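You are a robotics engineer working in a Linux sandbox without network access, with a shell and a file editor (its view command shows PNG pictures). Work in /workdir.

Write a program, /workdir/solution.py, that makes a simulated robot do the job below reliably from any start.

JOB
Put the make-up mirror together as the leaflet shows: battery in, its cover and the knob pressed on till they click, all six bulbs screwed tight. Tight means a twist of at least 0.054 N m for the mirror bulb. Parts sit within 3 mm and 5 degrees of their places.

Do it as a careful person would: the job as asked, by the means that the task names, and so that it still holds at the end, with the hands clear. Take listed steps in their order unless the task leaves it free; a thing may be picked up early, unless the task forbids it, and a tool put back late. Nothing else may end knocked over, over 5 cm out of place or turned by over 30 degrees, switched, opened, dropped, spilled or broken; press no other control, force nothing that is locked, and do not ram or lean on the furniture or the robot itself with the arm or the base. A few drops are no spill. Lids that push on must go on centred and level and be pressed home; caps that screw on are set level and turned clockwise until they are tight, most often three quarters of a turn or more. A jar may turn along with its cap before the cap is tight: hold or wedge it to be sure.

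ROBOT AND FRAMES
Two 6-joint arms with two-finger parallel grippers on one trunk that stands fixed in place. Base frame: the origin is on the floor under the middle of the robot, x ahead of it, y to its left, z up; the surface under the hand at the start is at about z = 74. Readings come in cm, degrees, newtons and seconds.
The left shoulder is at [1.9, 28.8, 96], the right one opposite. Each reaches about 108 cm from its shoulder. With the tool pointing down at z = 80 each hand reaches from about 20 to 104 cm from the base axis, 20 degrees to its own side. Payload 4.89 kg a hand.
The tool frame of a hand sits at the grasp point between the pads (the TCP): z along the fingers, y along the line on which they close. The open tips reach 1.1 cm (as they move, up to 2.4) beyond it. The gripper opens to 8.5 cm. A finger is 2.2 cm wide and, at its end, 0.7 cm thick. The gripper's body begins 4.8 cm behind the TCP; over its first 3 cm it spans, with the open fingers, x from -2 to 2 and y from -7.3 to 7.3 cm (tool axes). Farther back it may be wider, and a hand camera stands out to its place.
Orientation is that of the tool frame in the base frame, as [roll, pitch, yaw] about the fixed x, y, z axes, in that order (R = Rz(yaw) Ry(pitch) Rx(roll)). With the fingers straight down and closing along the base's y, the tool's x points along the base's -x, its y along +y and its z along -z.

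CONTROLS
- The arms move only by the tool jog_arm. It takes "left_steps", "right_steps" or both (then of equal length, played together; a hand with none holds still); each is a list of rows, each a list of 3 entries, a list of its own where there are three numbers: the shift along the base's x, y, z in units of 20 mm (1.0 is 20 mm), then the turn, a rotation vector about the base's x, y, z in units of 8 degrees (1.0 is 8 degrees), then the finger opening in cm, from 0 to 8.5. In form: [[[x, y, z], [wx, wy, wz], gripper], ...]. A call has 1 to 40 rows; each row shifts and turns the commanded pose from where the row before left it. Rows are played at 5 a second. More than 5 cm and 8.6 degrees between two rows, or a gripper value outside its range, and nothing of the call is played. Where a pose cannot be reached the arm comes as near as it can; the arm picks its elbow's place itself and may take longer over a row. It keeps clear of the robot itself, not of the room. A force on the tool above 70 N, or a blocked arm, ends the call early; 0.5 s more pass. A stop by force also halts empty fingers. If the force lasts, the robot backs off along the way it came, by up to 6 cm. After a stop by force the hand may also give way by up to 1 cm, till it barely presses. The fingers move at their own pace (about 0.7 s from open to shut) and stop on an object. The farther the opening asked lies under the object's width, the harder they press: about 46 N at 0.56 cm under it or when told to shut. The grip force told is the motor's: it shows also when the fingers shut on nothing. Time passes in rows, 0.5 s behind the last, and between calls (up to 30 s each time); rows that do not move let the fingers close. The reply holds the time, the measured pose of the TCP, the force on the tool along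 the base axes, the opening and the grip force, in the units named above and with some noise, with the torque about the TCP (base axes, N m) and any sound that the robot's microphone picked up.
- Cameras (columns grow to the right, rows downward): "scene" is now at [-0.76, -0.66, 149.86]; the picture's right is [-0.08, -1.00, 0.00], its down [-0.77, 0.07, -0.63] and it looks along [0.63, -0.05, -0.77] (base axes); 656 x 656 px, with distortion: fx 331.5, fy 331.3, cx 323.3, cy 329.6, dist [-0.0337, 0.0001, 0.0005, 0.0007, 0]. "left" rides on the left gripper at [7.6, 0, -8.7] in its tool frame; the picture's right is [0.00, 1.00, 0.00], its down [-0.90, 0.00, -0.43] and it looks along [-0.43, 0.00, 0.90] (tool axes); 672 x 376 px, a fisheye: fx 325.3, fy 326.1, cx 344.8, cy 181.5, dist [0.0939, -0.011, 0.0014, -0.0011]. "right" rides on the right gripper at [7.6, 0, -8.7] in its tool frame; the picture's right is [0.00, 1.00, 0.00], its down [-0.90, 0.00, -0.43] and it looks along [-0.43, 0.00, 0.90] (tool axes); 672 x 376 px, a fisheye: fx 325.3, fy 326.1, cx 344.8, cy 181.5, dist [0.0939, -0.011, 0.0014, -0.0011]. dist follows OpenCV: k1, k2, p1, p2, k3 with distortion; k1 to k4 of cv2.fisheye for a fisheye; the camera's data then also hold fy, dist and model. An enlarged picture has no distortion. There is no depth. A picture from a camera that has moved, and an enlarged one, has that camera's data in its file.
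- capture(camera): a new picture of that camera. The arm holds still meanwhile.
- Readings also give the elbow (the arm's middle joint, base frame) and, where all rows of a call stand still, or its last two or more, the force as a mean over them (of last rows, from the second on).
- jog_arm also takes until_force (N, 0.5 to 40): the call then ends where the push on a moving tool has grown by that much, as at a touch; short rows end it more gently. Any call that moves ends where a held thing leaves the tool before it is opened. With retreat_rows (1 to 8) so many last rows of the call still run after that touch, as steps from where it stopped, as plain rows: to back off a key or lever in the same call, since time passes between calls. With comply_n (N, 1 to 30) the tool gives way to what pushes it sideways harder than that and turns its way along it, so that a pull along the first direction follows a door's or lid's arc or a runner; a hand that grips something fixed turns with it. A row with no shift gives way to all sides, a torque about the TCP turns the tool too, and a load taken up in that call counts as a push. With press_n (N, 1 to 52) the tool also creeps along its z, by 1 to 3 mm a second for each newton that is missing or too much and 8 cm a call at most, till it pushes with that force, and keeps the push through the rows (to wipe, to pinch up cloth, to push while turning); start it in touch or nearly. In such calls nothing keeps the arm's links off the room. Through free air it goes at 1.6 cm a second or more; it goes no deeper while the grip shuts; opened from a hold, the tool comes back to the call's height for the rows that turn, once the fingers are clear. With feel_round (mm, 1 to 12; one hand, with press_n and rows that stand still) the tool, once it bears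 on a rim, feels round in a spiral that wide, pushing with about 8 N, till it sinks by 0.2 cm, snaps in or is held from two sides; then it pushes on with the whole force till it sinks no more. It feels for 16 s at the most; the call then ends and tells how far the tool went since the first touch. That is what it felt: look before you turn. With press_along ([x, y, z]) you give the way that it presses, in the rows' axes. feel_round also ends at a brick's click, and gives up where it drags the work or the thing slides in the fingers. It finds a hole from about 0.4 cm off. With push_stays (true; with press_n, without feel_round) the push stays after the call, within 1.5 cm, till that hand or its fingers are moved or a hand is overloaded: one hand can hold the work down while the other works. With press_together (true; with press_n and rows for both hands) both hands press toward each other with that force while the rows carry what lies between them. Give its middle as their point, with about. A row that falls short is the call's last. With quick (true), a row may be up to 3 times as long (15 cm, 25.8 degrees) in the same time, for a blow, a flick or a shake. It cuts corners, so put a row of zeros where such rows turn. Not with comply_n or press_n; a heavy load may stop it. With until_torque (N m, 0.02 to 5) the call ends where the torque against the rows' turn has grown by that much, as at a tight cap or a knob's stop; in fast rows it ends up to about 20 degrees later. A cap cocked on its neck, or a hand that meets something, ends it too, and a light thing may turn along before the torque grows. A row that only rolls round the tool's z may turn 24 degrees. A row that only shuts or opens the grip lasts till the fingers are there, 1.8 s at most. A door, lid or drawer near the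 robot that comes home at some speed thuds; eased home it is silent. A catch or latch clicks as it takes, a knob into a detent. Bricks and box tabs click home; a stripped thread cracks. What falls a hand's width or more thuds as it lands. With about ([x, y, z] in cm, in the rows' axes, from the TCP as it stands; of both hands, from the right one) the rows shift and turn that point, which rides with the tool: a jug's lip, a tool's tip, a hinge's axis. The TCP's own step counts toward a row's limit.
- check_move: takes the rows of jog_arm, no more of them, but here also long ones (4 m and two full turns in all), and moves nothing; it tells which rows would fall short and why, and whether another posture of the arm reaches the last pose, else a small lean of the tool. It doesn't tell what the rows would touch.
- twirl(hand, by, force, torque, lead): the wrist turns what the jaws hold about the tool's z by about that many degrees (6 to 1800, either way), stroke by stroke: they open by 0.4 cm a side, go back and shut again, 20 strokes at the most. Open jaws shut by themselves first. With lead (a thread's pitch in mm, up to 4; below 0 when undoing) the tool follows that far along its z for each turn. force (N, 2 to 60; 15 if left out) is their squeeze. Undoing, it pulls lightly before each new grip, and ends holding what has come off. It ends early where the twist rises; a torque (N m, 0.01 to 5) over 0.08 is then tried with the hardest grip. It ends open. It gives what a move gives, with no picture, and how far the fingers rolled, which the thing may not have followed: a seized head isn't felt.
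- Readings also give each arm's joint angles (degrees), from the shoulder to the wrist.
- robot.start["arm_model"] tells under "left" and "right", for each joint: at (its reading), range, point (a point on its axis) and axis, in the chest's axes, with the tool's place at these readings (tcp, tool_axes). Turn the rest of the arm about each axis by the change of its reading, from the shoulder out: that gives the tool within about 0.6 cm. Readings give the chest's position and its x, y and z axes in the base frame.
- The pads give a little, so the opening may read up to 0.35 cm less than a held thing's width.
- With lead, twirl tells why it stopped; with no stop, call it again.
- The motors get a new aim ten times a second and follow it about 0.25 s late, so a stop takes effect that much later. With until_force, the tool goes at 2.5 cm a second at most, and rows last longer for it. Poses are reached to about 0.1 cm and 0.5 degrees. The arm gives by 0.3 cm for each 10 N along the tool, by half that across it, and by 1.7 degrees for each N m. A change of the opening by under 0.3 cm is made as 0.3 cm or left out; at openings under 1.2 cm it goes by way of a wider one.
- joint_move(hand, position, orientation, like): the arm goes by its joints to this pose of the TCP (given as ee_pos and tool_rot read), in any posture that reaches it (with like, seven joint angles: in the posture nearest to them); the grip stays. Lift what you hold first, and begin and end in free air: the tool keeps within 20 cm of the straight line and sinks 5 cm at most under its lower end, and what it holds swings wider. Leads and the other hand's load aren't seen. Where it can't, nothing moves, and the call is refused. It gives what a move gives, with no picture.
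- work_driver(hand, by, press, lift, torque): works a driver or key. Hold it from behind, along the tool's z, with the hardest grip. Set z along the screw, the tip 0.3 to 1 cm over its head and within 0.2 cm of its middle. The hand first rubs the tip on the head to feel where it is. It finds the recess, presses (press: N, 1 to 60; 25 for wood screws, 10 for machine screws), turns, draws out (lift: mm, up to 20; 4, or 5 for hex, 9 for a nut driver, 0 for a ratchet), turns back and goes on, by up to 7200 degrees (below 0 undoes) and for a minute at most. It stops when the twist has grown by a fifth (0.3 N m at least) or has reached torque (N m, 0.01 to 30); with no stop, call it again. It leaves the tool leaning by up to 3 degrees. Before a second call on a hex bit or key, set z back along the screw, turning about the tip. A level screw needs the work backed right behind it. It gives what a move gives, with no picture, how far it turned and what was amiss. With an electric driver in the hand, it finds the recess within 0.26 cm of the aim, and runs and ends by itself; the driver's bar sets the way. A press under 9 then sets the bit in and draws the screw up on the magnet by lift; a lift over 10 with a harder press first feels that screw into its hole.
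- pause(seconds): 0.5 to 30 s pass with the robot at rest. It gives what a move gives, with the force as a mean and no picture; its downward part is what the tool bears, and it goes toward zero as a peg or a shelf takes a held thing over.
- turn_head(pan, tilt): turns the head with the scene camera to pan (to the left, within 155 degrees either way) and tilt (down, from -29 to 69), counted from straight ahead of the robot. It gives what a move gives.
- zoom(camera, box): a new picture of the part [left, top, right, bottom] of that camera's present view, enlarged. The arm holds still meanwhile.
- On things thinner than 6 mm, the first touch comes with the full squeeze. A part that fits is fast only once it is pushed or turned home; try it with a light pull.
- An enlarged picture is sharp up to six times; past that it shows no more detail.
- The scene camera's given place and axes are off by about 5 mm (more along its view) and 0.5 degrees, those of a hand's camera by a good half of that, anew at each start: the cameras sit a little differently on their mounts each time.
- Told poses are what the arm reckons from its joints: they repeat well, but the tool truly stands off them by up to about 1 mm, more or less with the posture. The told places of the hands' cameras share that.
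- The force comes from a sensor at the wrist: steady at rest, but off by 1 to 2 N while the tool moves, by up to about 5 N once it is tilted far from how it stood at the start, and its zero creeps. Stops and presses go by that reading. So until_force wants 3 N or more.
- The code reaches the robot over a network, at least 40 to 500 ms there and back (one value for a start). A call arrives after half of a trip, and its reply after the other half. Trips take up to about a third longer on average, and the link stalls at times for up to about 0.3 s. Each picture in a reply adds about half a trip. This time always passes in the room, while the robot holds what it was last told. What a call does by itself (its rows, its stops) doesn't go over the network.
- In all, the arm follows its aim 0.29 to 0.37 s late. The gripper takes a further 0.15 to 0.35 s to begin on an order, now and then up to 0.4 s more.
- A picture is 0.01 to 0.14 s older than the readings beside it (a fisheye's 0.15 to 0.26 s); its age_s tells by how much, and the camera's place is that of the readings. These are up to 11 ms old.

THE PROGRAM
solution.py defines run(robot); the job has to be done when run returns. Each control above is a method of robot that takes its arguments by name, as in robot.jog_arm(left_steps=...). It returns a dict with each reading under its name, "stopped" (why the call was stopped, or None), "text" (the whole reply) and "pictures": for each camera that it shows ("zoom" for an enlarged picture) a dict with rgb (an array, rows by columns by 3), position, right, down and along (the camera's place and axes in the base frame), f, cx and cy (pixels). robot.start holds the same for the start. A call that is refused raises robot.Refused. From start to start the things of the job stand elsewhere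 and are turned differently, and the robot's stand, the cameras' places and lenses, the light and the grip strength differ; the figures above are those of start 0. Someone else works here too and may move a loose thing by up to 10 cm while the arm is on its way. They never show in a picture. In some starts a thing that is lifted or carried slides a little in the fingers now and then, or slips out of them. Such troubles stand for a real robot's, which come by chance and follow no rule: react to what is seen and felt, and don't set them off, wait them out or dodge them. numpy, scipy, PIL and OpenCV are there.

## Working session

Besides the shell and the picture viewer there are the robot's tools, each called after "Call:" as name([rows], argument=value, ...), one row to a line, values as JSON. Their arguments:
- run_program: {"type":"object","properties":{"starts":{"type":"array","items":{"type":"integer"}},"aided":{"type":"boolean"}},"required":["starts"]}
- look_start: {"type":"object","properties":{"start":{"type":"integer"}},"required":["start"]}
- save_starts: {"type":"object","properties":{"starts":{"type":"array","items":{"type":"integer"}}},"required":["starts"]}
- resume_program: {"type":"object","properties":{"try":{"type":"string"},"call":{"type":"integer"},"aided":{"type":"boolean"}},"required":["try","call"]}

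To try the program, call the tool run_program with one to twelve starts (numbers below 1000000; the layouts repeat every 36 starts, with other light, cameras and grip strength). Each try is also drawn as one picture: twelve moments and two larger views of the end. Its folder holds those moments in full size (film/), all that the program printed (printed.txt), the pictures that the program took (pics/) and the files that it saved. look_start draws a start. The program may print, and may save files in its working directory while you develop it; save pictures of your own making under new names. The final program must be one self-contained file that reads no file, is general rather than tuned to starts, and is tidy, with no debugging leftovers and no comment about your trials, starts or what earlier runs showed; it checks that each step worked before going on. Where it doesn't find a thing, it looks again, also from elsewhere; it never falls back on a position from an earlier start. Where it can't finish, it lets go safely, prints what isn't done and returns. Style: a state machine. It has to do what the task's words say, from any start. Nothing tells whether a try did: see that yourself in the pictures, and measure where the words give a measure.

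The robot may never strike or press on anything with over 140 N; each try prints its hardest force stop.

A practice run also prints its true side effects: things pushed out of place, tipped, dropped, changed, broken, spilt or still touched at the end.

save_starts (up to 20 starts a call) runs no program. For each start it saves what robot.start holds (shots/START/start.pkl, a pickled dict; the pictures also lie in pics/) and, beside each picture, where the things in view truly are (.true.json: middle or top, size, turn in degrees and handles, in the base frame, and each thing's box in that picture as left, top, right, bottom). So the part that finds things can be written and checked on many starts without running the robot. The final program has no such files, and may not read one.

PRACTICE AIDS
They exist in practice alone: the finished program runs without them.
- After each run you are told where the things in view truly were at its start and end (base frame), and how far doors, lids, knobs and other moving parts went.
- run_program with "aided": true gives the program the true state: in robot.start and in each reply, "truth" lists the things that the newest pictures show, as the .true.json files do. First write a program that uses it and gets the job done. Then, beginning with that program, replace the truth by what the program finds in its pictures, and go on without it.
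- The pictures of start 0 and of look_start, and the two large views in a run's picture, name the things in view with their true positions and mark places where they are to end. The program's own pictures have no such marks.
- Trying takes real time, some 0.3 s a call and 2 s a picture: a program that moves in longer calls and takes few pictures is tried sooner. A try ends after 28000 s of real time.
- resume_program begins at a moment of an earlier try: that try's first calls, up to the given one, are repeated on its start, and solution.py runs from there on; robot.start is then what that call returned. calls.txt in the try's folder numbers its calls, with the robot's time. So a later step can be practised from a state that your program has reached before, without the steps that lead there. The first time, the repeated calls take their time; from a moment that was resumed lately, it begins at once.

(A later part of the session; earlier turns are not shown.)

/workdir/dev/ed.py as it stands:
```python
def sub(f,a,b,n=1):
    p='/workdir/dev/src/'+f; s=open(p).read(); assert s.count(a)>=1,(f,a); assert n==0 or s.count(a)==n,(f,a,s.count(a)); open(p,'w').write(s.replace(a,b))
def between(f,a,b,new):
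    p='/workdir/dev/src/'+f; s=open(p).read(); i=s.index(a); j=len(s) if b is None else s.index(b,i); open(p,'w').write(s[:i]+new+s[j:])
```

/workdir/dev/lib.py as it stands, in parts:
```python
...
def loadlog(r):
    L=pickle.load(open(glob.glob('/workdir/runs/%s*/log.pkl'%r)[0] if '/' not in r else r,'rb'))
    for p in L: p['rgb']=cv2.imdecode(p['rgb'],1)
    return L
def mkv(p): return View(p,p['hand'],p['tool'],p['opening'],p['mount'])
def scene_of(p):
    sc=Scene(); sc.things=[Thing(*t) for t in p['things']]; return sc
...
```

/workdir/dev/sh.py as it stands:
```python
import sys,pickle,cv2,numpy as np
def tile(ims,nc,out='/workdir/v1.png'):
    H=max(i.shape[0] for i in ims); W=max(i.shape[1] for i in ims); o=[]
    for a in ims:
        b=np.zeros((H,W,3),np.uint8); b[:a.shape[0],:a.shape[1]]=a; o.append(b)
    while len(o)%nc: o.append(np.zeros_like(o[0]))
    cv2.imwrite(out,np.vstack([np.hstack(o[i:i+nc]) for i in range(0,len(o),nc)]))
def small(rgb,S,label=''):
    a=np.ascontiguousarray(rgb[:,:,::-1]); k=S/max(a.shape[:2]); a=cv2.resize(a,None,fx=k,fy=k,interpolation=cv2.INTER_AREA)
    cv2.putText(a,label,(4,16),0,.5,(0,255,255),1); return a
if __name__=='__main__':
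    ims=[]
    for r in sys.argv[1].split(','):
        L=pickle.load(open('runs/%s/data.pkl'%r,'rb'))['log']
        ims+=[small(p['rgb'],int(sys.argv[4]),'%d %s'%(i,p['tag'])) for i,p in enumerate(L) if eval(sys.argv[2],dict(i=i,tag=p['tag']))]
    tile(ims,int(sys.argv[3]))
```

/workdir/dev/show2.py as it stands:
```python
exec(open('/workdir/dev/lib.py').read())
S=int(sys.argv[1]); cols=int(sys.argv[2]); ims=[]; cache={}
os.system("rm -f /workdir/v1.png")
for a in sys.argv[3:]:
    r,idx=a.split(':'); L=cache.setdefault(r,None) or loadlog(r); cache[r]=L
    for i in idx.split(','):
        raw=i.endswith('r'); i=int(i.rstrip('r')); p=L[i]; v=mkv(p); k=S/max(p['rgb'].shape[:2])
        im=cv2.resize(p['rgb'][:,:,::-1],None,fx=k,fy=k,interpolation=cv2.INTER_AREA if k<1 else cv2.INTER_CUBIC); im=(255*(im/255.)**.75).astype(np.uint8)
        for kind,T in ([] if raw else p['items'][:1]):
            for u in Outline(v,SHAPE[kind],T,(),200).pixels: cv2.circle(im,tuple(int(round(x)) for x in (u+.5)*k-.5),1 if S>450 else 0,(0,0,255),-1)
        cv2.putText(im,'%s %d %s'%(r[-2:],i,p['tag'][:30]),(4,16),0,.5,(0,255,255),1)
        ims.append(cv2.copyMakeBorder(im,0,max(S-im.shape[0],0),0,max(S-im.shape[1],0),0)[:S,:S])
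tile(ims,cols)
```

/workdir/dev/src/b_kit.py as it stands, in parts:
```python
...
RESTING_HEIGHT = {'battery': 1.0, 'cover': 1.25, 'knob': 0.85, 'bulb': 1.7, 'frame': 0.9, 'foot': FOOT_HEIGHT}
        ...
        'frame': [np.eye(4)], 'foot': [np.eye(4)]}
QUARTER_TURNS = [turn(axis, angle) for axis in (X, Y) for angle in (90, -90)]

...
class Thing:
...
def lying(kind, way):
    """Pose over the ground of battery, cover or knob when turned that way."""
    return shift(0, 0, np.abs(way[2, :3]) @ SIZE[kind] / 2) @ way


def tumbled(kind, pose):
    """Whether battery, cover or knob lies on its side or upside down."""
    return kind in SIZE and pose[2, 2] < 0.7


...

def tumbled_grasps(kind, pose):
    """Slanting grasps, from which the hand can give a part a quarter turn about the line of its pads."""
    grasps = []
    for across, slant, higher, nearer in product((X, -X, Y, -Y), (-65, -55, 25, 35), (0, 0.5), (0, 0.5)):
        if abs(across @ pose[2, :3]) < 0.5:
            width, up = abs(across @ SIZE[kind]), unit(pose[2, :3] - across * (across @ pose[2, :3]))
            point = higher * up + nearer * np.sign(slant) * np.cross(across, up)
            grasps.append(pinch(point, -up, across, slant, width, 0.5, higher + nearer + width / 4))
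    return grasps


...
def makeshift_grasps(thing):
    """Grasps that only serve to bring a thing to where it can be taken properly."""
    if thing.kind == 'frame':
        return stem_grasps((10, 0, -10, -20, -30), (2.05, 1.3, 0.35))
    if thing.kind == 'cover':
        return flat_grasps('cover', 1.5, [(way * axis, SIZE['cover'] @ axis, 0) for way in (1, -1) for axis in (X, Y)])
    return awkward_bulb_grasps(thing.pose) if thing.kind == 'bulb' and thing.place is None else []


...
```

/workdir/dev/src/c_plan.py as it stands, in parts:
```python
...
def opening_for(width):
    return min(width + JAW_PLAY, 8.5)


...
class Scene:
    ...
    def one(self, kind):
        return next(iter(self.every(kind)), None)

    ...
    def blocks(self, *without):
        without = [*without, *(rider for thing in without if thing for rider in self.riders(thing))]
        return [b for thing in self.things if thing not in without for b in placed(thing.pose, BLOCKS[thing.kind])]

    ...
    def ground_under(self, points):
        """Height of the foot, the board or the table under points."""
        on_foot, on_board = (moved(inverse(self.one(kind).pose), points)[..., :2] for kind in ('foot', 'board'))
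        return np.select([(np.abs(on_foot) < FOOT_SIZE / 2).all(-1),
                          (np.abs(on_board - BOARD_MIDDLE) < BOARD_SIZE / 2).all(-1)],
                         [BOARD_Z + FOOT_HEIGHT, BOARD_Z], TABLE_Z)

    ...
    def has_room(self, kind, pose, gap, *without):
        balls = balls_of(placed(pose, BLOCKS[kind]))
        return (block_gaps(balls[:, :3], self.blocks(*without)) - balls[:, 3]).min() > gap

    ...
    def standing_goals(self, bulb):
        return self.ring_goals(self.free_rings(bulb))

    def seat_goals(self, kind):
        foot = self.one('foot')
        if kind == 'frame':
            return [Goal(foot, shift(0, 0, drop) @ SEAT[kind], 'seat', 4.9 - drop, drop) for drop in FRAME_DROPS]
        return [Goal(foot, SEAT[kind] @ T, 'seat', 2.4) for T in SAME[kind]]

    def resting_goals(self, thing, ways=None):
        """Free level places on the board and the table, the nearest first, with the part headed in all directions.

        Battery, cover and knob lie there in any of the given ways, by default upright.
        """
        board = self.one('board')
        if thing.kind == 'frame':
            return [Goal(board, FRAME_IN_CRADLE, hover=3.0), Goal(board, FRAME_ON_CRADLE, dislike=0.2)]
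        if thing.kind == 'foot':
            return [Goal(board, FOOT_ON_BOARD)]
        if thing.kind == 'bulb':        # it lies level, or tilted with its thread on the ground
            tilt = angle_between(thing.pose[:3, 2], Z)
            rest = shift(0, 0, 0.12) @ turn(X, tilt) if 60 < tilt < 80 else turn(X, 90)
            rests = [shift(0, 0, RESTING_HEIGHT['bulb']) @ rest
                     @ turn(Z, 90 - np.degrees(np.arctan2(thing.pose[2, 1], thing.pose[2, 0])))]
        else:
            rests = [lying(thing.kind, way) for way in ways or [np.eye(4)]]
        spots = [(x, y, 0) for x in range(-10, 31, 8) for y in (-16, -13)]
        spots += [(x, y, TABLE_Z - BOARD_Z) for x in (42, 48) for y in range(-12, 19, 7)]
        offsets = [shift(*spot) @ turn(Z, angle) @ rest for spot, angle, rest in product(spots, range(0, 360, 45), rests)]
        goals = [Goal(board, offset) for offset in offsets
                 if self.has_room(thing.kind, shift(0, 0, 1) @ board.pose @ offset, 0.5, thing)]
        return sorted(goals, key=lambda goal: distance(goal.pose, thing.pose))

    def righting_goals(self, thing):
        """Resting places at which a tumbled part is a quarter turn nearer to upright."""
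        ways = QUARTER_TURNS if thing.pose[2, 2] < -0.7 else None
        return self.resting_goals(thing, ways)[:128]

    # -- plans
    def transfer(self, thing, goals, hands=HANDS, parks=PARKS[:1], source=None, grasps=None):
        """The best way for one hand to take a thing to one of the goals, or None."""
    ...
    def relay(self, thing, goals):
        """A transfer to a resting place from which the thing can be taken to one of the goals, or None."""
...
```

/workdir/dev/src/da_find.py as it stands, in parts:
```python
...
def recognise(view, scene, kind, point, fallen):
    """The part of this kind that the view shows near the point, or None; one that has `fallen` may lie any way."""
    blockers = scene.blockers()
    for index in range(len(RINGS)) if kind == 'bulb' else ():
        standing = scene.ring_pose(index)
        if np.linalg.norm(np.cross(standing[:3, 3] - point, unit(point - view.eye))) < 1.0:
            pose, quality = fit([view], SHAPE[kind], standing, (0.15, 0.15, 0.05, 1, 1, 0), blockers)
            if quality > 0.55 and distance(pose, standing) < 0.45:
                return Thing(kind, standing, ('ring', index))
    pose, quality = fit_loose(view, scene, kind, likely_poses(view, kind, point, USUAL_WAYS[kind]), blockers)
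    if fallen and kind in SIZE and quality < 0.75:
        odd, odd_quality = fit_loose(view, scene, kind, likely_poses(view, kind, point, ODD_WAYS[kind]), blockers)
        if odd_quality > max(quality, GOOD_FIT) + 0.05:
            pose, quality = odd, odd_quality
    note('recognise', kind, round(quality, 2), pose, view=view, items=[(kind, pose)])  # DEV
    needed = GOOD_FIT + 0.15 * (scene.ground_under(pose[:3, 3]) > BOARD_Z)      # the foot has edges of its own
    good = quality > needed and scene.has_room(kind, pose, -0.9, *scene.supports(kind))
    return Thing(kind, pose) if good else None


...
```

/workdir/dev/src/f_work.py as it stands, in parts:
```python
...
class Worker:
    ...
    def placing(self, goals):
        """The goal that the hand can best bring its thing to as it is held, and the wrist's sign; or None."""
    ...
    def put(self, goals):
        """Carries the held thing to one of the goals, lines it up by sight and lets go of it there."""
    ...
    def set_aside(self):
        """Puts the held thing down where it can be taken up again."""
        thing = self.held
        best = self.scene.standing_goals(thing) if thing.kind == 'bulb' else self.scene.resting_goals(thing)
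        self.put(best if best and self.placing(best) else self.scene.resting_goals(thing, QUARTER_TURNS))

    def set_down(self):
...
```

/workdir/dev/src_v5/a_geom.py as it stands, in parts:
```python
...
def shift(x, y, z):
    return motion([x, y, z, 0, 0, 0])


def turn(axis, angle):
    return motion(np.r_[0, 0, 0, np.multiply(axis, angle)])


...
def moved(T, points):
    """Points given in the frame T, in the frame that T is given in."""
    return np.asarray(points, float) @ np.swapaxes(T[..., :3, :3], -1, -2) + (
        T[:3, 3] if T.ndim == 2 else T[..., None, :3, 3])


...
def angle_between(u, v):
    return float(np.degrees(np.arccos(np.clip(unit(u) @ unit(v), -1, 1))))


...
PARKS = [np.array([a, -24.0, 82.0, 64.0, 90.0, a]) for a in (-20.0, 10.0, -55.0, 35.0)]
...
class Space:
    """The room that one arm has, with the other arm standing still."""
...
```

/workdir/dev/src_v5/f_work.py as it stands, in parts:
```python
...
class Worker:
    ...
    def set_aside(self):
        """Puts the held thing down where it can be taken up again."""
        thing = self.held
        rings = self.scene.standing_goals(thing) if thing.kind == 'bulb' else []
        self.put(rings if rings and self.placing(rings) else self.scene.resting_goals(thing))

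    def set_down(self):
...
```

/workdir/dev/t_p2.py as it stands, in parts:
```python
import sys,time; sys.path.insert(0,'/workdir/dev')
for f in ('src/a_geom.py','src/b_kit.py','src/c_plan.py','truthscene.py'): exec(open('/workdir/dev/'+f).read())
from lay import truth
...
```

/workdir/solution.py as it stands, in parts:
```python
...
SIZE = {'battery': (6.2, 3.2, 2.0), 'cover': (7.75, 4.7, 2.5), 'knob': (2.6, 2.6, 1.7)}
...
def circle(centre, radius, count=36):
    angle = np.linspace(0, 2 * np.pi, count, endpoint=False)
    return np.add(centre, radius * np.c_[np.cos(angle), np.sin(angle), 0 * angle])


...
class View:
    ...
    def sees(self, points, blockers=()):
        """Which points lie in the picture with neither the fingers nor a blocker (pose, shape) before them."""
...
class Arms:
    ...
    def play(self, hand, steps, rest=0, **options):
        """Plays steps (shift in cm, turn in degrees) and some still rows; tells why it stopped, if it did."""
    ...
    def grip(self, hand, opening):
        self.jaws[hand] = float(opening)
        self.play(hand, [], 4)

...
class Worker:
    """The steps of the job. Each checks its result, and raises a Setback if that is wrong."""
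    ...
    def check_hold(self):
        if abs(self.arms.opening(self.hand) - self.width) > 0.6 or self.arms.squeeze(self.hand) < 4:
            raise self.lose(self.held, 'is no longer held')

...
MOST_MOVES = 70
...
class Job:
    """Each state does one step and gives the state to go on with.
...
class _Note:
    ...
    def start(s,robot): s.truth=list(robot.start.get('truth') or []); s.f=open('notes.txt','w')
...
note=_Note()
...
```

```bash
cd /workdir; sed -n 150,290p dev/src/a_geom.py; cat > /tmp/t35.py <<'E'
exec(open('/workdir/dev/lib.py').read())
p=loadlog('028_start89')[29]; sc=scene_of(p)
for kind,way in (('knob',turn(X,90)),('knob',np.eye(4)),('cover',turn(Y,90)),('cover',np.eye(4)),('cover',turn(X,90))):
    pose=shift(55,-10,74)@turn(Z,30)@lying(kind,way)
    G=tumbled_grasps(kind,pose); print(kind,way[2,:3])
    for g in G[:16]:
        T=pose@g.tool; sp=Space('left',sc.blocks(),PARKS[0],opening_for(g.width))
        b=sp.tool; z=moved(T,b[:,:3])[:,2]-b[:,3]-74
        print(' ',round(angle_between(T[:3,2],-Z)),'camhigh' if T[2,0]>0 else 'camlow',g.width,round(g.dislike,2),'gap %.2f'%z.min(),b[z.argmin()], T[:3,3]-pose[:3,3])
    if kind=='knob' and way[2,2]==1: break
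E
python /tmp/t35.py
```

```text
    lift = np.arctan2(out, up) - np.arctan2(FOREARM * np.sin(bend), UPPER_ARM + FOREARM * np.cos(bend))
    link = in_plane(ahead, pitch)
    x = T[:, :3, 0]
    roll = np.arctan2(-SIDE[hand] * (x * np.cross(z, link)).sum(1), -(x * link).sum(1))
    q = np.degrees(np.stack([swing, lift, bend, lift + bend + np.pi / 2 - pitch, wag, roll], -1))
    q[:, 3] = (q[:, 3] + 76) % 360 - 76
    return q


def workable(q):
    with np.errstate(invalid='ignore'):
        return ((q >= WORK_RANGE[:, 0]) & (q <= WORK_RANGE[:, 1])).all(-1)


def tip_reach(opening):
    """How far the fingertips stand out beyond the TCP."""
    return np.sqrt(5.75 ** 2 - (opening / 2 - 0.55) ** 2) - 3.3


LINK_RADII = (6.0, 6.0, 5.0, 5.5, 3.8, 4.0, 4.0, 4.0)
LINK_BALLS = (3, 3, 9, 3, 10, 4, 4, 4)
LINK_OF_BALL = np.repeat(np.arange(8), LINK_BALLS)
BALL_RADII = np.repeat(LINK_RADII, LINK_BALLS)
BALL_MARGINS = np.where(LINK_OF_BALL == 4, 2.6, 1.6)    # what the links keep clear around them
BALL_MARGINS[sum(LINK_BALLS[:5]) - 1] = 4.9             # the forearm's housing stands well out beyond the wrist


def link_balls(links):
    return np.concatenate([a[:, None] + np.linspace(0, 1, n)[:, None] * (b - a)[:, None]
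                           for (a, b), n in zip(links, LINK_BALLS)], 1)


def gripper_balls(opening):
    """Balls (x, y, z, radius) in the tool frame that wrap fingers, body and camera."""
    tip, pad = tip_reach(opening), opening / 2
    finger = [(x, pad + 0.56, tip - back, 0.52) for x in (-0.75, 0, 0.75) for back in (0.36, 1.2)]
    finger += [(x, pad + 0.8, tip - 2.3, 0.85) for x in (-0.5, 0.5)]
    finger += [(x, pad + 1.1, tip - 3.9, 1.25) for x in (-0.7, 0.7)]
    finger += [(0, pad + 2.3, tip - 4.3, 1.15), (0, pad / 2 + 4.15, tip / 2 - 5.65, 1.3),
               (0, 5.9, -7.0, 1.4), (0, 2.2, -7.0, 2.5), (-4.3, 1.0, -9.2, 1.8), (8.0, 0.9, -9.5, 2.5)]
    body = [(0, 0, -10.0, 4.35), (0, 0, -13.0, 4.35), (-4.3, 0, -11.0, 1.8),
            (7.6, 0, -11.0, 2.5), (5.2, 0, -12.0, 1.6)]
    finger = np.array(finger)
    return np.vstack([finger, finger * [1, -1, 1, 1], body])


# ---------------------------------------------------------------- keeping clear

def block(centre, size, radius=0.0):
    """A box with rounded edges: its pose, the half sizes of its core and the rounding."""
    return shift(*centre), np.maximum(np.divide(size, 2.0) - radius, 0), radius


def placed(T, blocks):
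    return [(T @ pose, half, radius) for pose, half, radius in blocks]


def balls_of(blocks):
    """Balls that stand for blocks while they are carried."""
    balls = []
    for pose, half, radius in blocks:
        grid = [np.linspace(-h, h, int(np.ceil(h / 1.6)) + 1) for h in half]
        balls += [(*point, radius + 0.1) for point in moved(pose, list(product(*grid)))]
    return np.array(balls)


def block_gaps(points, blocks):
    """Distance from each point to the nearest of the blocks."""
    flat = points.reshape(-1, 3).astype(np.float32)
    gaps = np.full(len(flat), np.inf, np.float32)
    for pose, half, radius in blocks:
        over = np.abs((flat - pose[:3, 3].astype(np.float32)) @ pose[:3, :3].astype(np.float32))
        over -= half.astype(np.float32)
        inside = np.minimum(np.maximum(np.maximum(over[:, 0], over[:, 1]), over[:, 2]), 0)
        np.maximum(over, 0, out=over)
        np.minimum(gaps, np.sqrt(np.einsum('ij,ij->i', over, over)) + inside - np.float32(radius), out=gaps)
    return gaps.reshape(points.shape[:-1])


def ball_gap(a, a_radii, b, b_radii):
    """Smallest gap between two sets of balls, for each row of the first."""
    squares = (a * a).sum(-1)[..., :, None] + (b * b).sum(-1)[..., None, :] - 2 * a @ np.swapaxes(b, -1, -2)
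    return (np.sqrt(np.maximum(squares, 0)) - a_radii[:, None] - b_radii).min((-1, -2))


ROBOT_BLOCKS = [block((1.5, 0, 70), (29, 112, 19.6)), block((-9.5, 0, 115), (11, 11, 80), 5.5),
                block((-5, 0, 152), (22, 22, 16), 6)] + [block((6, y, 80), (24, 24, 8)) for y in (-42, 42)]


class Space:
    """The room that one arm has, with the other arm standing still."""

    def __init__(self, hand, blocks, other_q, opening, load=()):
        self.hand, self.blocks = hand, ROBOT_BLOCKS + blocks
        self.tool = gripper_balls(opening)
        if load:
            balls = balls_of(load)
            balls[:, 3] += 0.06 * np.linalg.norm(balls[:, :3], axis=1)      # it may tilt between the pads
            self.tool = np.vstack([self.tool, balls])
        T, links = forward(OTHER[hand], other_q)
        gripper = gripper_balls(8.5)
        self.other = np.vstack([link_balls(links)[0], moved(T[0], gripper[:, :3])])
        self.other_radii = np.r_[BALL_RADII, gripper[:, 3]]

    def gaps(self, q):
        """Spare room at each row of joint angles; below zero the arm comes too close."""
        T, links = forward(self.hand, q)
        arm = link_balls(links)
        balls = np.concatenate([arm, moved(T, self.tool[:, :3])], 1)
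        radii = np.r_[BALL_RADII, self.tool[:, 3]]
        link = np.r_[LINK_OF_BALL, np.full(len(self.tool), 8)]

        def own(near, far):
            return ball_gap(balls[:, near], radii[near], balls[:, far], radii[far])

        free = link >= 2
        room = block_gaps(balls[:, free], self.blocks) - np.r_[BALL_RADII + BALL_MARGINS, self.tool[:, 3]][free]
        # The arm's own links are known exactly, so a little spare room between them counts as much.
        folded = np.minimum(own(link >= 5, link <= 2) - 3.3, own(link == 8, (link == 3) | (link == 4)) - 2.6)
        return np.min([room.min(1), np.maximum(folded, 3 * folded),
                       ball_gap(balls, radii, self.other, self.other_radii) - 3.5], 0)

    def rate(self, stations, wrist_sign, slack=0.0):
        """For sequences of tool poses (n, k, 4, 4): the least spare room, and the joint angles."""
        n, k = stations.shape[:2]
        q = backward(self.hand, stations, wrist_sign).reshape(n, k, 6)
        with np.errstate(invalid='ignore'):
            good = (workable(q) & (np.abs(q[..., 4]) > 7) & ((q[..., 2] > PLANNED_BEND) | (slack > 0))).all(1)
            good &= (np.abs(np.diff(q, axis=1)) < 60).all((1, 2))
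        room = np.full(n, -np.inf)
        for i in range(k):
            if good.any():
                gaps = self.gaps(q[good, i]) + slack
                room[good] = gaps if i == 0 else np.minimum(room[good], gaps)
                good &= room >= 0
        return room, q

    def route(self, start, goal):
        """Joint angles to pass through, in straight lines, from start to goal; None if there is no way."""
        ends = np.array([start, goal])
        end_room = np.minimum(self.gaps(ends) - 0.15, 1.0)
knob [0. 1. 0.]
  65 camlow 2.6 0.65 gap -3.63 [ 8.   0.9 -9.5  2.5] [-0.86  1.49  0.8 ]
  65 camlow 2.6 1.15 gap -3.63 [ 8.   0.9 -9.5  2.5] [-1.11  1.92  0.8 ]
  65 camlow 2.6 1.15 gap -3.13 [ 8.   0.9 -9.5  2.5] [-0.86  1.49  1.3 ]
  65 camlow 2.6 1.65 gap -3.13 [ 8.   0.9 -9.5  2.5] [-1.11  1.92  1.3 ]
  55 camlow 2.6 0.65 gap -1.21 [ 8.   0.9 -9.5  2.5] [-0.78  1.35  1.09]
  55 camlow 2.6 1.15 gap -1.21 [ 8.   0.9 -9.5  2.5] [-1.03  1.78  1.09]
  55 camlow 2.6 1.15 gap -0.71 [ 8.   0.9 -9.5  2.5] [-0.78  1.35  1.59]
  55 camlow 2.6 1.65 gap -0.71 [ 8.   0.9 -9.5  2.5] [-1.03  1.78  1.59]
  25 camhigh 2.6 0.65 gap 0.43 [-0.75  2.41  1.94  0.52] [ 0.4  -0.7   1.72]
  25 camhigh 2.6 1.15 gap 0.43 [-0.75  2.41  1.94  0.52] [ 0.65 -1.13  1.72]
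  25 camhigh 2.6 1.15 gap 0.93 [-0.75  2.41  1.94  0.52] [ 0.4  -0.7   2.22]
  25 camhigh 2.6 1.65 gap 0.93 [-0.75  2.41  1.94  0.52] [ 0.65 -1.13  2.22]
  35 camhigh 2.6 0.65 gap 0.32 [-0.75  2.41  1.94  0.52] [ 0.55 -0.94  1.56]
  35 camhigh 2.6 1.15 gap 0.32 [-0.75  2.41  1.94  0.52] [ 0.8  -1.38  1.56]
  35 camhigh 2.6 1.15 gap 0.82 [-0.75  2.41  1.94  0.52] [ 0.55 -0.94  2.06]
  35 camhigh 2.6 1.65 gap 0.82 [-0.75  2.41  1.94  0.52] [ 0.8  -1.38  2.06]
knob [0. 0. 1.]
  65 camlow 2.6 0.65 gap -4.08 [ 8.   0.9 -9.5  2.5] [-0.86  1.49  0.8 ]
  65 camlow 2.6 1.15 gap -4.08 [ 8.   0.9 -9.5  2.5] [-1.11  1.92  0.8 ]
  65 camlow 2.6 1.15 gap -3.58 [ 8.   0.9 -9.5  2.5] [-0.86  1.49  1.3 ]
  65 camlow 2.6 1.65 gap -3.58 [ 8.   0.9 -9.5  2.5] [-1.11  1.92  1.3 ]
  55 camlow 2.6 0.65 gap -1.66 [ 8.   0.9 -9.5  2.5] [-0.78  1.35  1.09]
  55 camlow 2.6 1.15 gap -1.66 [ 8.   0.9 -9.5  2.5] [-1.03  1.78  1.09]
  55 camlow 2.6 1.15 gap -1.16 [ 8.   0.9 -9.5  2.5] [-0.78  1.35  1.59]
  55 camlow 2.6 1.65 gap -1.16 [ 8.   0.9 -9.5  2.5] [-1.03  1.78  1.59]
  25 camhigh 2.6 0.65 gap -0.02 [-0.75  2.41  1.94  0.52] [ 0.4  -0.7   1.72]
  25 camhigh 2.6 1.15 gap -0.02 [-0.75  2.41  1.94  0.52] [ 0.65 -1.13  1.72]
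  25 camhigh 2.6 1.15 gap 0.48 [-0.75  2.41  1.94  0.52] [ 0.4  -0.7   2.22]
  25 camhigh 2.6 1.65 gap 0.48 [-0.75  2.41  1.94  0.52] [ 0.65 -1.13  2.22]
  35 camhigh 2.6 0.65 gap -0.13 [-0.75  2.41  1.94  0.52] [ 0.55 -0.94  1.56]
  35 camhigh 2.6 1.15 gap -0.13 [-0.75  2.41  1.94  0.52] [ 0.8  -1.38  1.56]
  35 camhigh 2.6 1.15 gap 0.37 [-0.75  2.41  1.94  0.52] [ 0.55 -0.94  2.06]
  35 camhigh 2.6 1.65 gap 0.37 [-0.75  2.41  1.94  0.52] [ 0.8  -1.38  2.06]
```

```bash
cd /workdir; python - <<'E'
exec(open('/workdir/dev/ed.py').read())
sub('b_kit.py',"(-65, -55, 25, 35), (0, 0.5), (0, 0.5)","(45, -45, 55, -35), (0, 0.5), (0, 0.5)")
E
python /tmp/t34.py | sed 's/np.float64//g' | grep -v "^8[37]\|^91\|^73"
cat > /tmp/t36.py <<'E'
exec(open('/workdir/dev/lib.py').read())
rng=np.random.default_rng(1)
for s in (72,78,83,87):
  p=loadlog('028_start%d'%s)[18]; sc0=scene_of(p)
  for kind,way in (('knob',turn(X,90)),('knob',turn(X,180)),('cover',turn(Y,90)),('cover',turn(X,180)),('cover',turn(X,90)),('battery',turn(X,90))):
    res=[]
    for k in range(4):
        sc=deepcopy(sc0); sc.things=[t for t in sc.things if t.kind!=kind]; b=sc.one('board').pose
        while True:
            pt=moved(b,(rng.uniform(-12,42),rng.uniform(-18,12),0)); pose=shift(pt[0],pt[1],float(sc.ground_under(pt)))@turn(Z,rng.uniform(0,360))@lying(kind,way)
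            if sc.has_room(kind,shift(0,0,.5)@pose,0.0): break
        th=Thing(kind,pose); sc.things.append(th); t0=time.time(); seq=''
        for step in range(4):
            goals=sc.righting_goals(th) if tumbled(kind,th.pose) else sc.seat_goals(kind)
            plan=sc.transfer(th,goals,parks=PARKS); tag='T'
            if not plan: plan=sc.relay(th,goals); tag='R'
            if not plan: seq+='X'; break
            seq+=tag; th.pose=plan.goal.pose
            if plan.goal.place: break
        res.append('%s(%.0fs)'%(seq,time.time()-t0))
    print(s,kind,way[2,:3].round(),res,flush=True)
E
python /tmp/t36.py
```

```text
72 22 cover 0.88 True err [-0.06  0.12  0.05] tilt 180 180 1.4s ('right', (1.63), (4.7), None, (0.0), 35, 1.0)
72 25 cover 0.9 True err [-0.05  0.1   0.05] tilt 180 180 1.3s ('left', (1.63), (4.7), None, (0.0), 35, 1.0)
75 58 knob 0.83 True err [-0.15  0.06  0.11] tilt 90 94 1.5s ('left', (3.37), (2.6), None, (1.0), 35, 0.5)
75 61 knob 0.84 True err [-0.14  0.06  0.  ] tilt 90 90 1.4s ('left', (3.23), (2.6), None, (1.0), 35, 0.5)
75 63 knob 0.77 True err [-0.12  0.14  0.  ] tilt 90 90 1.3s ('left', (3.22), (2.6), None, (1.0), 35, 0.5)
78 30 knob 0.75 True err [0.08 0.04 0.  ] tilt 90 90 1.6s None
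78 32 knob 0.73 True err [ 0.11  0.04 -0.  ] tilt 90 90 1.5s None
85 32 knob 0.58 False err [-0.01  0.13  0.05] tilt 180 180 1.4s None
85 34 knob 0.65 True err [-0.04  0.12  0.05] tilt 180 180 1.5s ('left', (2.17), (2.6), None, (0.0), 35, 0.9)
89 29 knob 0.8 True err [ 0.03 -0.05  0.  ] tilt 90 90 1.4s ('right', (2.35), (2.6), None, (1.0), 35, 1.4)
89 31 knob 0.8 True err [ 0.01 -0.01  0.  ] tilt 90 90 1.5s ('right', (2.4), (2.6), None, (1.0), 45, 1.5)
89 34 knob 0.76 True err [ 0.05 -0.05 -0.  ] tilt 90 90 1.5s ('right', (2.4), (2.6), None, (1.0), 45, 1.3)
89 37 knob 0.78 True err [ 0.03 -0.06  0.  ] tilt 90 90 1.4s ('right', (2.35), (2.6), None, (1.0), 35, 1.3)
72 knob [0. 1. 0.] ['X(3s)', 'X(3s)', 'TT(1s)', 'X(3s)']
72 knob [ 0.  0. -1.] ['TTT(3s)', 'TTT(2s)', 'TTT(2s)', 'TTT(2s)']
72 cover [-1.  0.  0.] ['TT(1s)', 'X(1s)', 'TT(1s)', 'TT(1s)']
72 cover [ 0.  0. -1.] ['TTT(2s)', 'TTT(2s)', 'TTT(1s)', 'TTT(2s)']
72 cover [0. 1. 0.] ['TT(1s)', 'TT(0s)', 'TT(1s)', 'X(3s)']
72 battery [0. 1. 0.] ['TT(1s)', 'TT(1s)', 'X(3s)', 'TT(0s)']
78 knob [0. 1. 0.] ['TT(2s)', 'TT(0s)', 'X(4s)', 'TT(2s)']
78 knob [ 0.  0. -1.] ['TTT(2s)', 'TTT(2s)', 'TTT(2s)', 'TX(5s)']
78 cover [-1.  0.  0.] ['TT(1s)', 'TT(1s)', 'TT(1s)', 'TT(1s)']
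78 cover [ 0.  0. -1.] ['TTT(2s)', 'TTT(2s)', 'TTT(2s)', 'TTT(2s)']
78 cover [0. 1. 0.] ['TT(1s)', 'X(5s)', 'TT(0s)', 'TT(1s)']
78 battery [0. 1. 0.] ['TT(1s)', 'X(3s)', 'TT(1s)', 'TT(1s)']
83 knob [0. 1. 0.] ['TT(1s)', 'TT(1s)', 'TT(1s)', 'TT(1s)']
83 knob [ 0.  0. -1.] ['TTT(3s)', 'TTT(2s)', 'X(1s)', 'TTT(2s)']
83 cover [-1.  0.  0.] ['TT(1s)', 'TT(1s)', 'TT(1s)', 'TT(1s)']
83 cover [ 0.  0. -1.] ['TTT(2s)', 'TTT(2s)', 'TTT(2s)', 'TTT(2s)']
83 cover [0. 1. 0.] ['X(2s)', 'TT(0s)', 'TT(1s)', 'TT(0s)']
83 battery [0. 1. 0.] ['X(3s)', 'X(0s)', 'TT(1s)', 'X(1s)']
87 knob [0. 1. 0.] ['X(0s)', 'X(3s)', 'TT(1s)', 'TT(1s)']
87 knob [ 0.  0. -1.] ['TTT(2s)', 'TTT(2s)', 'TX(3s)', 'TTT(3s)']
87 cover [-1.  0.  0.] ['TT(1s)', 'TT(1s)', 'TT(1s)', 'TRT(1s)']
87 cover [ 0.  0. -1.] ['TTT(2s)', 'TTT(2s)', 'TTT(2s)', 'TTT(2s)']
87 cover [0. 1. 0.] ['X(1s)', 'X(2s)', 'TT(0s)', 'TT(1s)']
87 battery [0. 1. 0.] ['X(2s)', 'TT(1s)', 'TT(1s)', 'X(2s)']
```

```bash
cd /workdir; python - <<'E'
exec(open('/workdir/dev/ed.py').read())
sub('b_kit.py',"""def tumbled_grasps(kind, pose):
    \"\"\"Slanting grasps, from which the hand can give a part a quarter turn about the line of its pads.\"\"\"""","""def tumbled_grasps(kind, pose, slants=(45, -45, 55, -35)):
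    \"\"\"Grasps from above; from the slanting ones the hand can give a part a quarter turn about the line of its pads.\"\"\"""")
sub('b_kit.py',"(45, -45, 55, -35), (0, 0.5), (0, 0.5)","slants, (0, 0.5), (0, 0.5)")
sub('b_kit.py',"""    if thing.kind == 'cover':
        return flat""","""    if tumbled(thing.kind, thing.pose):
        return tumbled_grasps(thing.kind, thing.pose, (0, 20, -20))
    if thing.kind == 'cover':
        return flat""")
sub('b_kit.py',"QUARTER_TURNS = [turn(axis, angle) for axis in (X, Y) for angle in (90, -90)]","UPRIGHT, UPSIDE_DOWN, ON_A_SIDE = [np.eye(4)], [turn(X, 180)], [turn(axis, a) for axis in (X, Y) for a in (90, -90)]")
sub('c_plan.py',"by default upright.","by default as they do now.")
sub('c_plan.py',"""            rests = [lying(thing.kind, way) for way in ways or [np.eye(4)]]
""","""            present = max(UPRIGHT + UPSIDE_DOWN + ON_A_SIDE, key=lambda way: way[2, :3] @ thing.pose[2, :3])
            rests = [lying(thing.kind, way) for way in ways or [present]]
""")
sub('c_plan.py',"""        ways = QUARTER_TURNS if thing.pose[2, 2] < -0.7 else None
        return self.resting_goals(thing, ways)[:128]
""","""        return self.resting_goals(thing, ON_A_SIDE if thing.pose[2, 2] < -0.7 else UPRIGHT)[:128]
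""")
sub('f_work.py',"""        best = self.scene.standing_goals(thing) if thing.kind == 'bulb' else self.scene.resting_goals(thing)
        self.put(best if best and self.placing(best) else self.scene.resting_goals(thing, QUARTER_TURNS))
""","""        rings = self.scene.standing_goals(thing) if thing.kind == 'bulb' else []
        self.put(rings if rings and self.placing(rings) else self.scene.resting_goals(thing))
""")
E
python /tmp/t34.py | sed 's/np.float64//g' | grep  "^78"; sed -i 's/range(4):\n            goals/range(6):/; s/for step in range(4)/for step in range(6)/' /tmp/t36.py; python /tmp/t36.py | grep -v "TTT(.*TTT(.*TTT(.*TTT("
```

```text
78 30 knob 0.75 True err [0.08 0.04 0.  ] tilt 90 90 1.6s ('right', (1.26), (2.6), None, (0.0), 35, 5.2)
78 32 knob 0.73 True err [ 0.11  0.04 -0.  ] tilt 90 90 1.6s ('right', (1.26), (2.6), None, (0.0), 35, 5.1)
72 knob [0. 1. 0.] ['RTT(6s)', 'RTT(6s)', 'TT(1s)', 'RTT(5s)']
72 cover [-1.  0.  0.] ['TT(1s)', 'RTT(4s)', 'TT(1s)', 'TT(1s)']
72 cover [0. 1. 0.] ['TT(1s)', 'TT(0s)', 'TT(1s)', 'RTT(5s)']
72 battery [0. 1. 0.] ['TT(1s)', 'TT(1s)', 'RTT(5s)', 'TT(1s)']
78 knob [0. 1. 0.] ['TT(2s)', 'TT(1s)', 'RTT(6s)', 'TT(2s)']
78 knob [ 0.  0. -1.] ['TTT(2s)', 'TTT(2s)', 'TTT(2s)', 'TRTT(5s)']
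78 cover [-1.  0.  0.] ['TT(1s)', 'TT(1s)', 'TT(1s)', 'TT(1s)']
78 cover [0. 1. 0.] ['TT(1s)', 'RTT(5s)', 'TT(1s)', 'TT(1s)']
78 battery [0. 1. 0.] ['TT(1s)', 'RTT(3s)', 'TT(1s)', 'TT(0s)']
83 knob [0. 1. 0.] ['TT(1s)', 'TT(1s)', 'TT(1s)', 'TT(1s)']
83 knob [ 0.  0. -1.] ['TTT(2s)', 'TTT(2s)', 'X(1s)', 'TTT(2s)']
83 cover [-1.  0.  0.] ['TT(1s)', 'TT(1s)', 'TT(1s)', 'TT(1s)']
83 cover [0. 1. 0.] ['RTT(2s)', 'TT(0s)', 'TT(1s)', 'TT(0s)']
83 battery [0. 1. 0.] ['RTT(4s)', 'X(0s)', 'TT(1s)', 'RTT(2s)']
87 knob [0. 1. 0.] ['X(0s)', 'RTT(4s)', 'TT(1s)', 'TT(1s)']
87 knob [ 0.  0. -1.] ['TTT(2s)', 'TTT(2s)', 'TRTT(5s)', 'TTT(3s)']
87 cover [-1.  0.  0.] ['TT(1s)', 'TT(1s)', 'TT(1s)', 'TRT(1s)']
87 cover [0. 1. 0.] ['RTT(2s)', 'RTT(2s)', 'TT(1s)', 'TT(1s)']
87 battery [0. 1. 0.] ['RTT(2s)', 'TT(1s)', 'TT(1s)', 'RTT(3s)']
```

```bash
cd /workdir; cat > /tmp/t37.py <<'E'
exec(open('/workdir/dev/lib.py').read())
import re
part=int(sys.argv[1]); R={}
for r in sorted(glob.glob('/workdir/runs/02[78]_*'))[part::2]:
    L=loadlog(r+'/log.pkl'); n=0
    for i,p in enumerate(L):
        m=re.match(r'recognise (cover|knob|battery) ([-\d.]+).*err \[([^\]]*)\] tilt (\d+)/(\d+)',p['tag'])
        if not m: continue
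        kind,T=p['items'][0]; v=mkv(p); sc=scene_of(p); err=np.array(m[3].split(),float); real=np.linalg.norm(err)<2
        if real and int(m[4])>20: continue
        n+=1
        if n>14: break
        c=v.camera; ray=c[:3,:3]@np.array([(p['rgb'].shape[1]/2-p['cx'])/p['f'],(p['rgb'].shape[0]/2-p['cy'])/p['f'],1])
        h=sc.ground_under(T[:3,3])+RESTING_HEIGHT[kind]; pt=v.eye+ray*(h-v.eye[2])/ray[2]
        got=[]; note=lambda *a,**k: got.append(a)
        th=recognise(v,sc,kind,pt,True); q,P=got[-1][2:4]
        R.setdefault((kind,real),[]).append(q)
        tilt=angle_between(P[:3,2],Z)
        if (not real and th) or (real and (not th or abs(tilt-int(m[4]))>8)): print(r[-12:],i,kind,real,'old',m[2],'new',q,bool(th),'tilt',m[4],round(tilt),flush=True)
for k,v in R.items(): print(k,len(v),min(v),max(v))
E
(python /tmp/t37.py 0 > /tmp/o0 & python /tmp/t37.py 1 > /tmp/o1; wait); cat /tmp/o0 /tmp/o1
```

```text
/027_start52 1 cover True old 0.58 new 0.21 False tilt 8 10
/027_start52 14 battery True old 0.43 new 0.19 False tilt 0 0
/028_start72 1 cover True old 0.25 new 0.24 False tilt 0 0
/028_start75 27 battery True old 0.88 new 0.88 True tilt 9 0
/028_start78 10 knob True old 0.79 new 0.14 False tilt 0 0
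/028_start85 18 battery True old 0.86 new 0.85 True tilt 17 0
('battery', np.True_) 18 0.19 0.9
('cover', np.True_) 18 0.21 0.86
('knob', np.True_) 11 0.14 0.83
('cover', np.False_) 3 0.06 0.28
('knob', np.False_) 33 0.02 0.34
/027_start43 1 cover True old 0.73 new 0.23 False tilt 7 8
/027_start91 2 battery True old 0.16 new 0.16 False tilt 0 0
/028_start73 1 battery True old 0.27 new 0.28 False tilt 0 0
/028_start73 14 battery True old 0.87 new 0.32 False tilt 0 0
/028_start80 1 cover True old 0.62 new 0.34 False tilt 0 8
/028_start83 13 cover True old 0.55 new 0.28 False tilt 10 0
/028_start91 2 battery True old 0.36 new 0.71 True tilt 0 82
/028_start91 19 battery True old 0.88 new 0.87 True tilt 11 0
('battery', np.True_) 24 0.16 0.92
('knob', np.False_) 5 0.02 0.24
('cover', np.True_) 14 0.23 0.88
('knob', np.True_) 12 0.7 0.84
('cover', np.False_) 10 0.25 0.42
```

```bash
cd /workdir; python dev/show2.py 300 4 028_start91:2 028_start73:1,14 028_start78:10
```

```text
(no output)
```

View /workdir/v1.png

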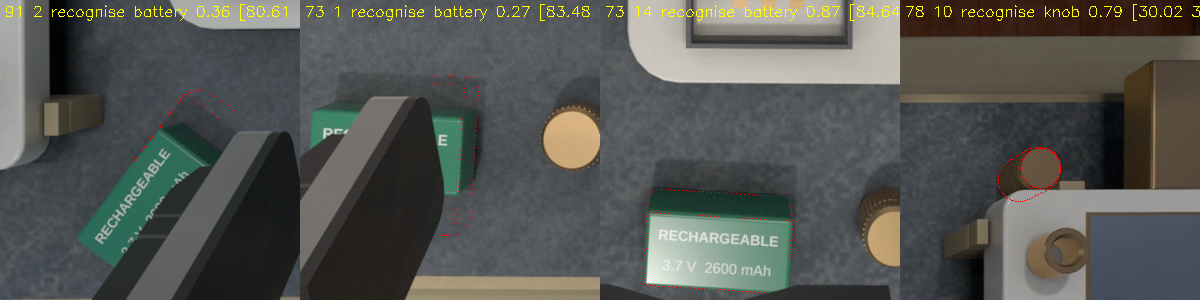

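```bash
cd /workdir; python - <<'E'
exec(open('/workdir/dev/ed.py').read())
sub('da_find.py',"    if fallen and kind in SIZE and quality < 0.75:","    if fallen and kind in SIZE and quality < 0.75 and view.sees(circle(point, SIZE[kind][0] / 2)).all():")
E
cat > dev/x7.py <<'E'

# stress test: drop battery, cover and knob on purpose
_look = Worker.look_at_goal; _dropped = []
def _drop(w, tag):
    _dropped.append(tag); note('DROP', tag); print('DROP', tag)
    r = np.random.default_rng(int(abs(w.arms.robot.start['left_ee_pos'][0]) * 100) + len(_dropped))
    w.arms.play(w.hand, (*r.normal(0, r.choice([1.0, 1.5, 3]), 2).clip(-3, 3), r.uniform(0, 1.5), 0, 0, 0), 1)
    w.arms.grip(w.hand, opening_for(w.width) + 0.5); w.check_hold()
def look(w, goal):
    k = w.held.kind
    if k in SIZE and _dropped.count(k) < (1 if k == 'battery' else 2) and goal.place: _drop(w, k)
    _look(w, goal)
Worker.look_at_goal = look
MOST_SETBACKS = 18; MOST_MOVES = 24
def _end(s): return None
Job.stand_bulbs = _end
E
dev/build.sh; cat dev/x7.py >> solution.py; python -m py_compile solution.py
```

```text
2338 solution.py
```

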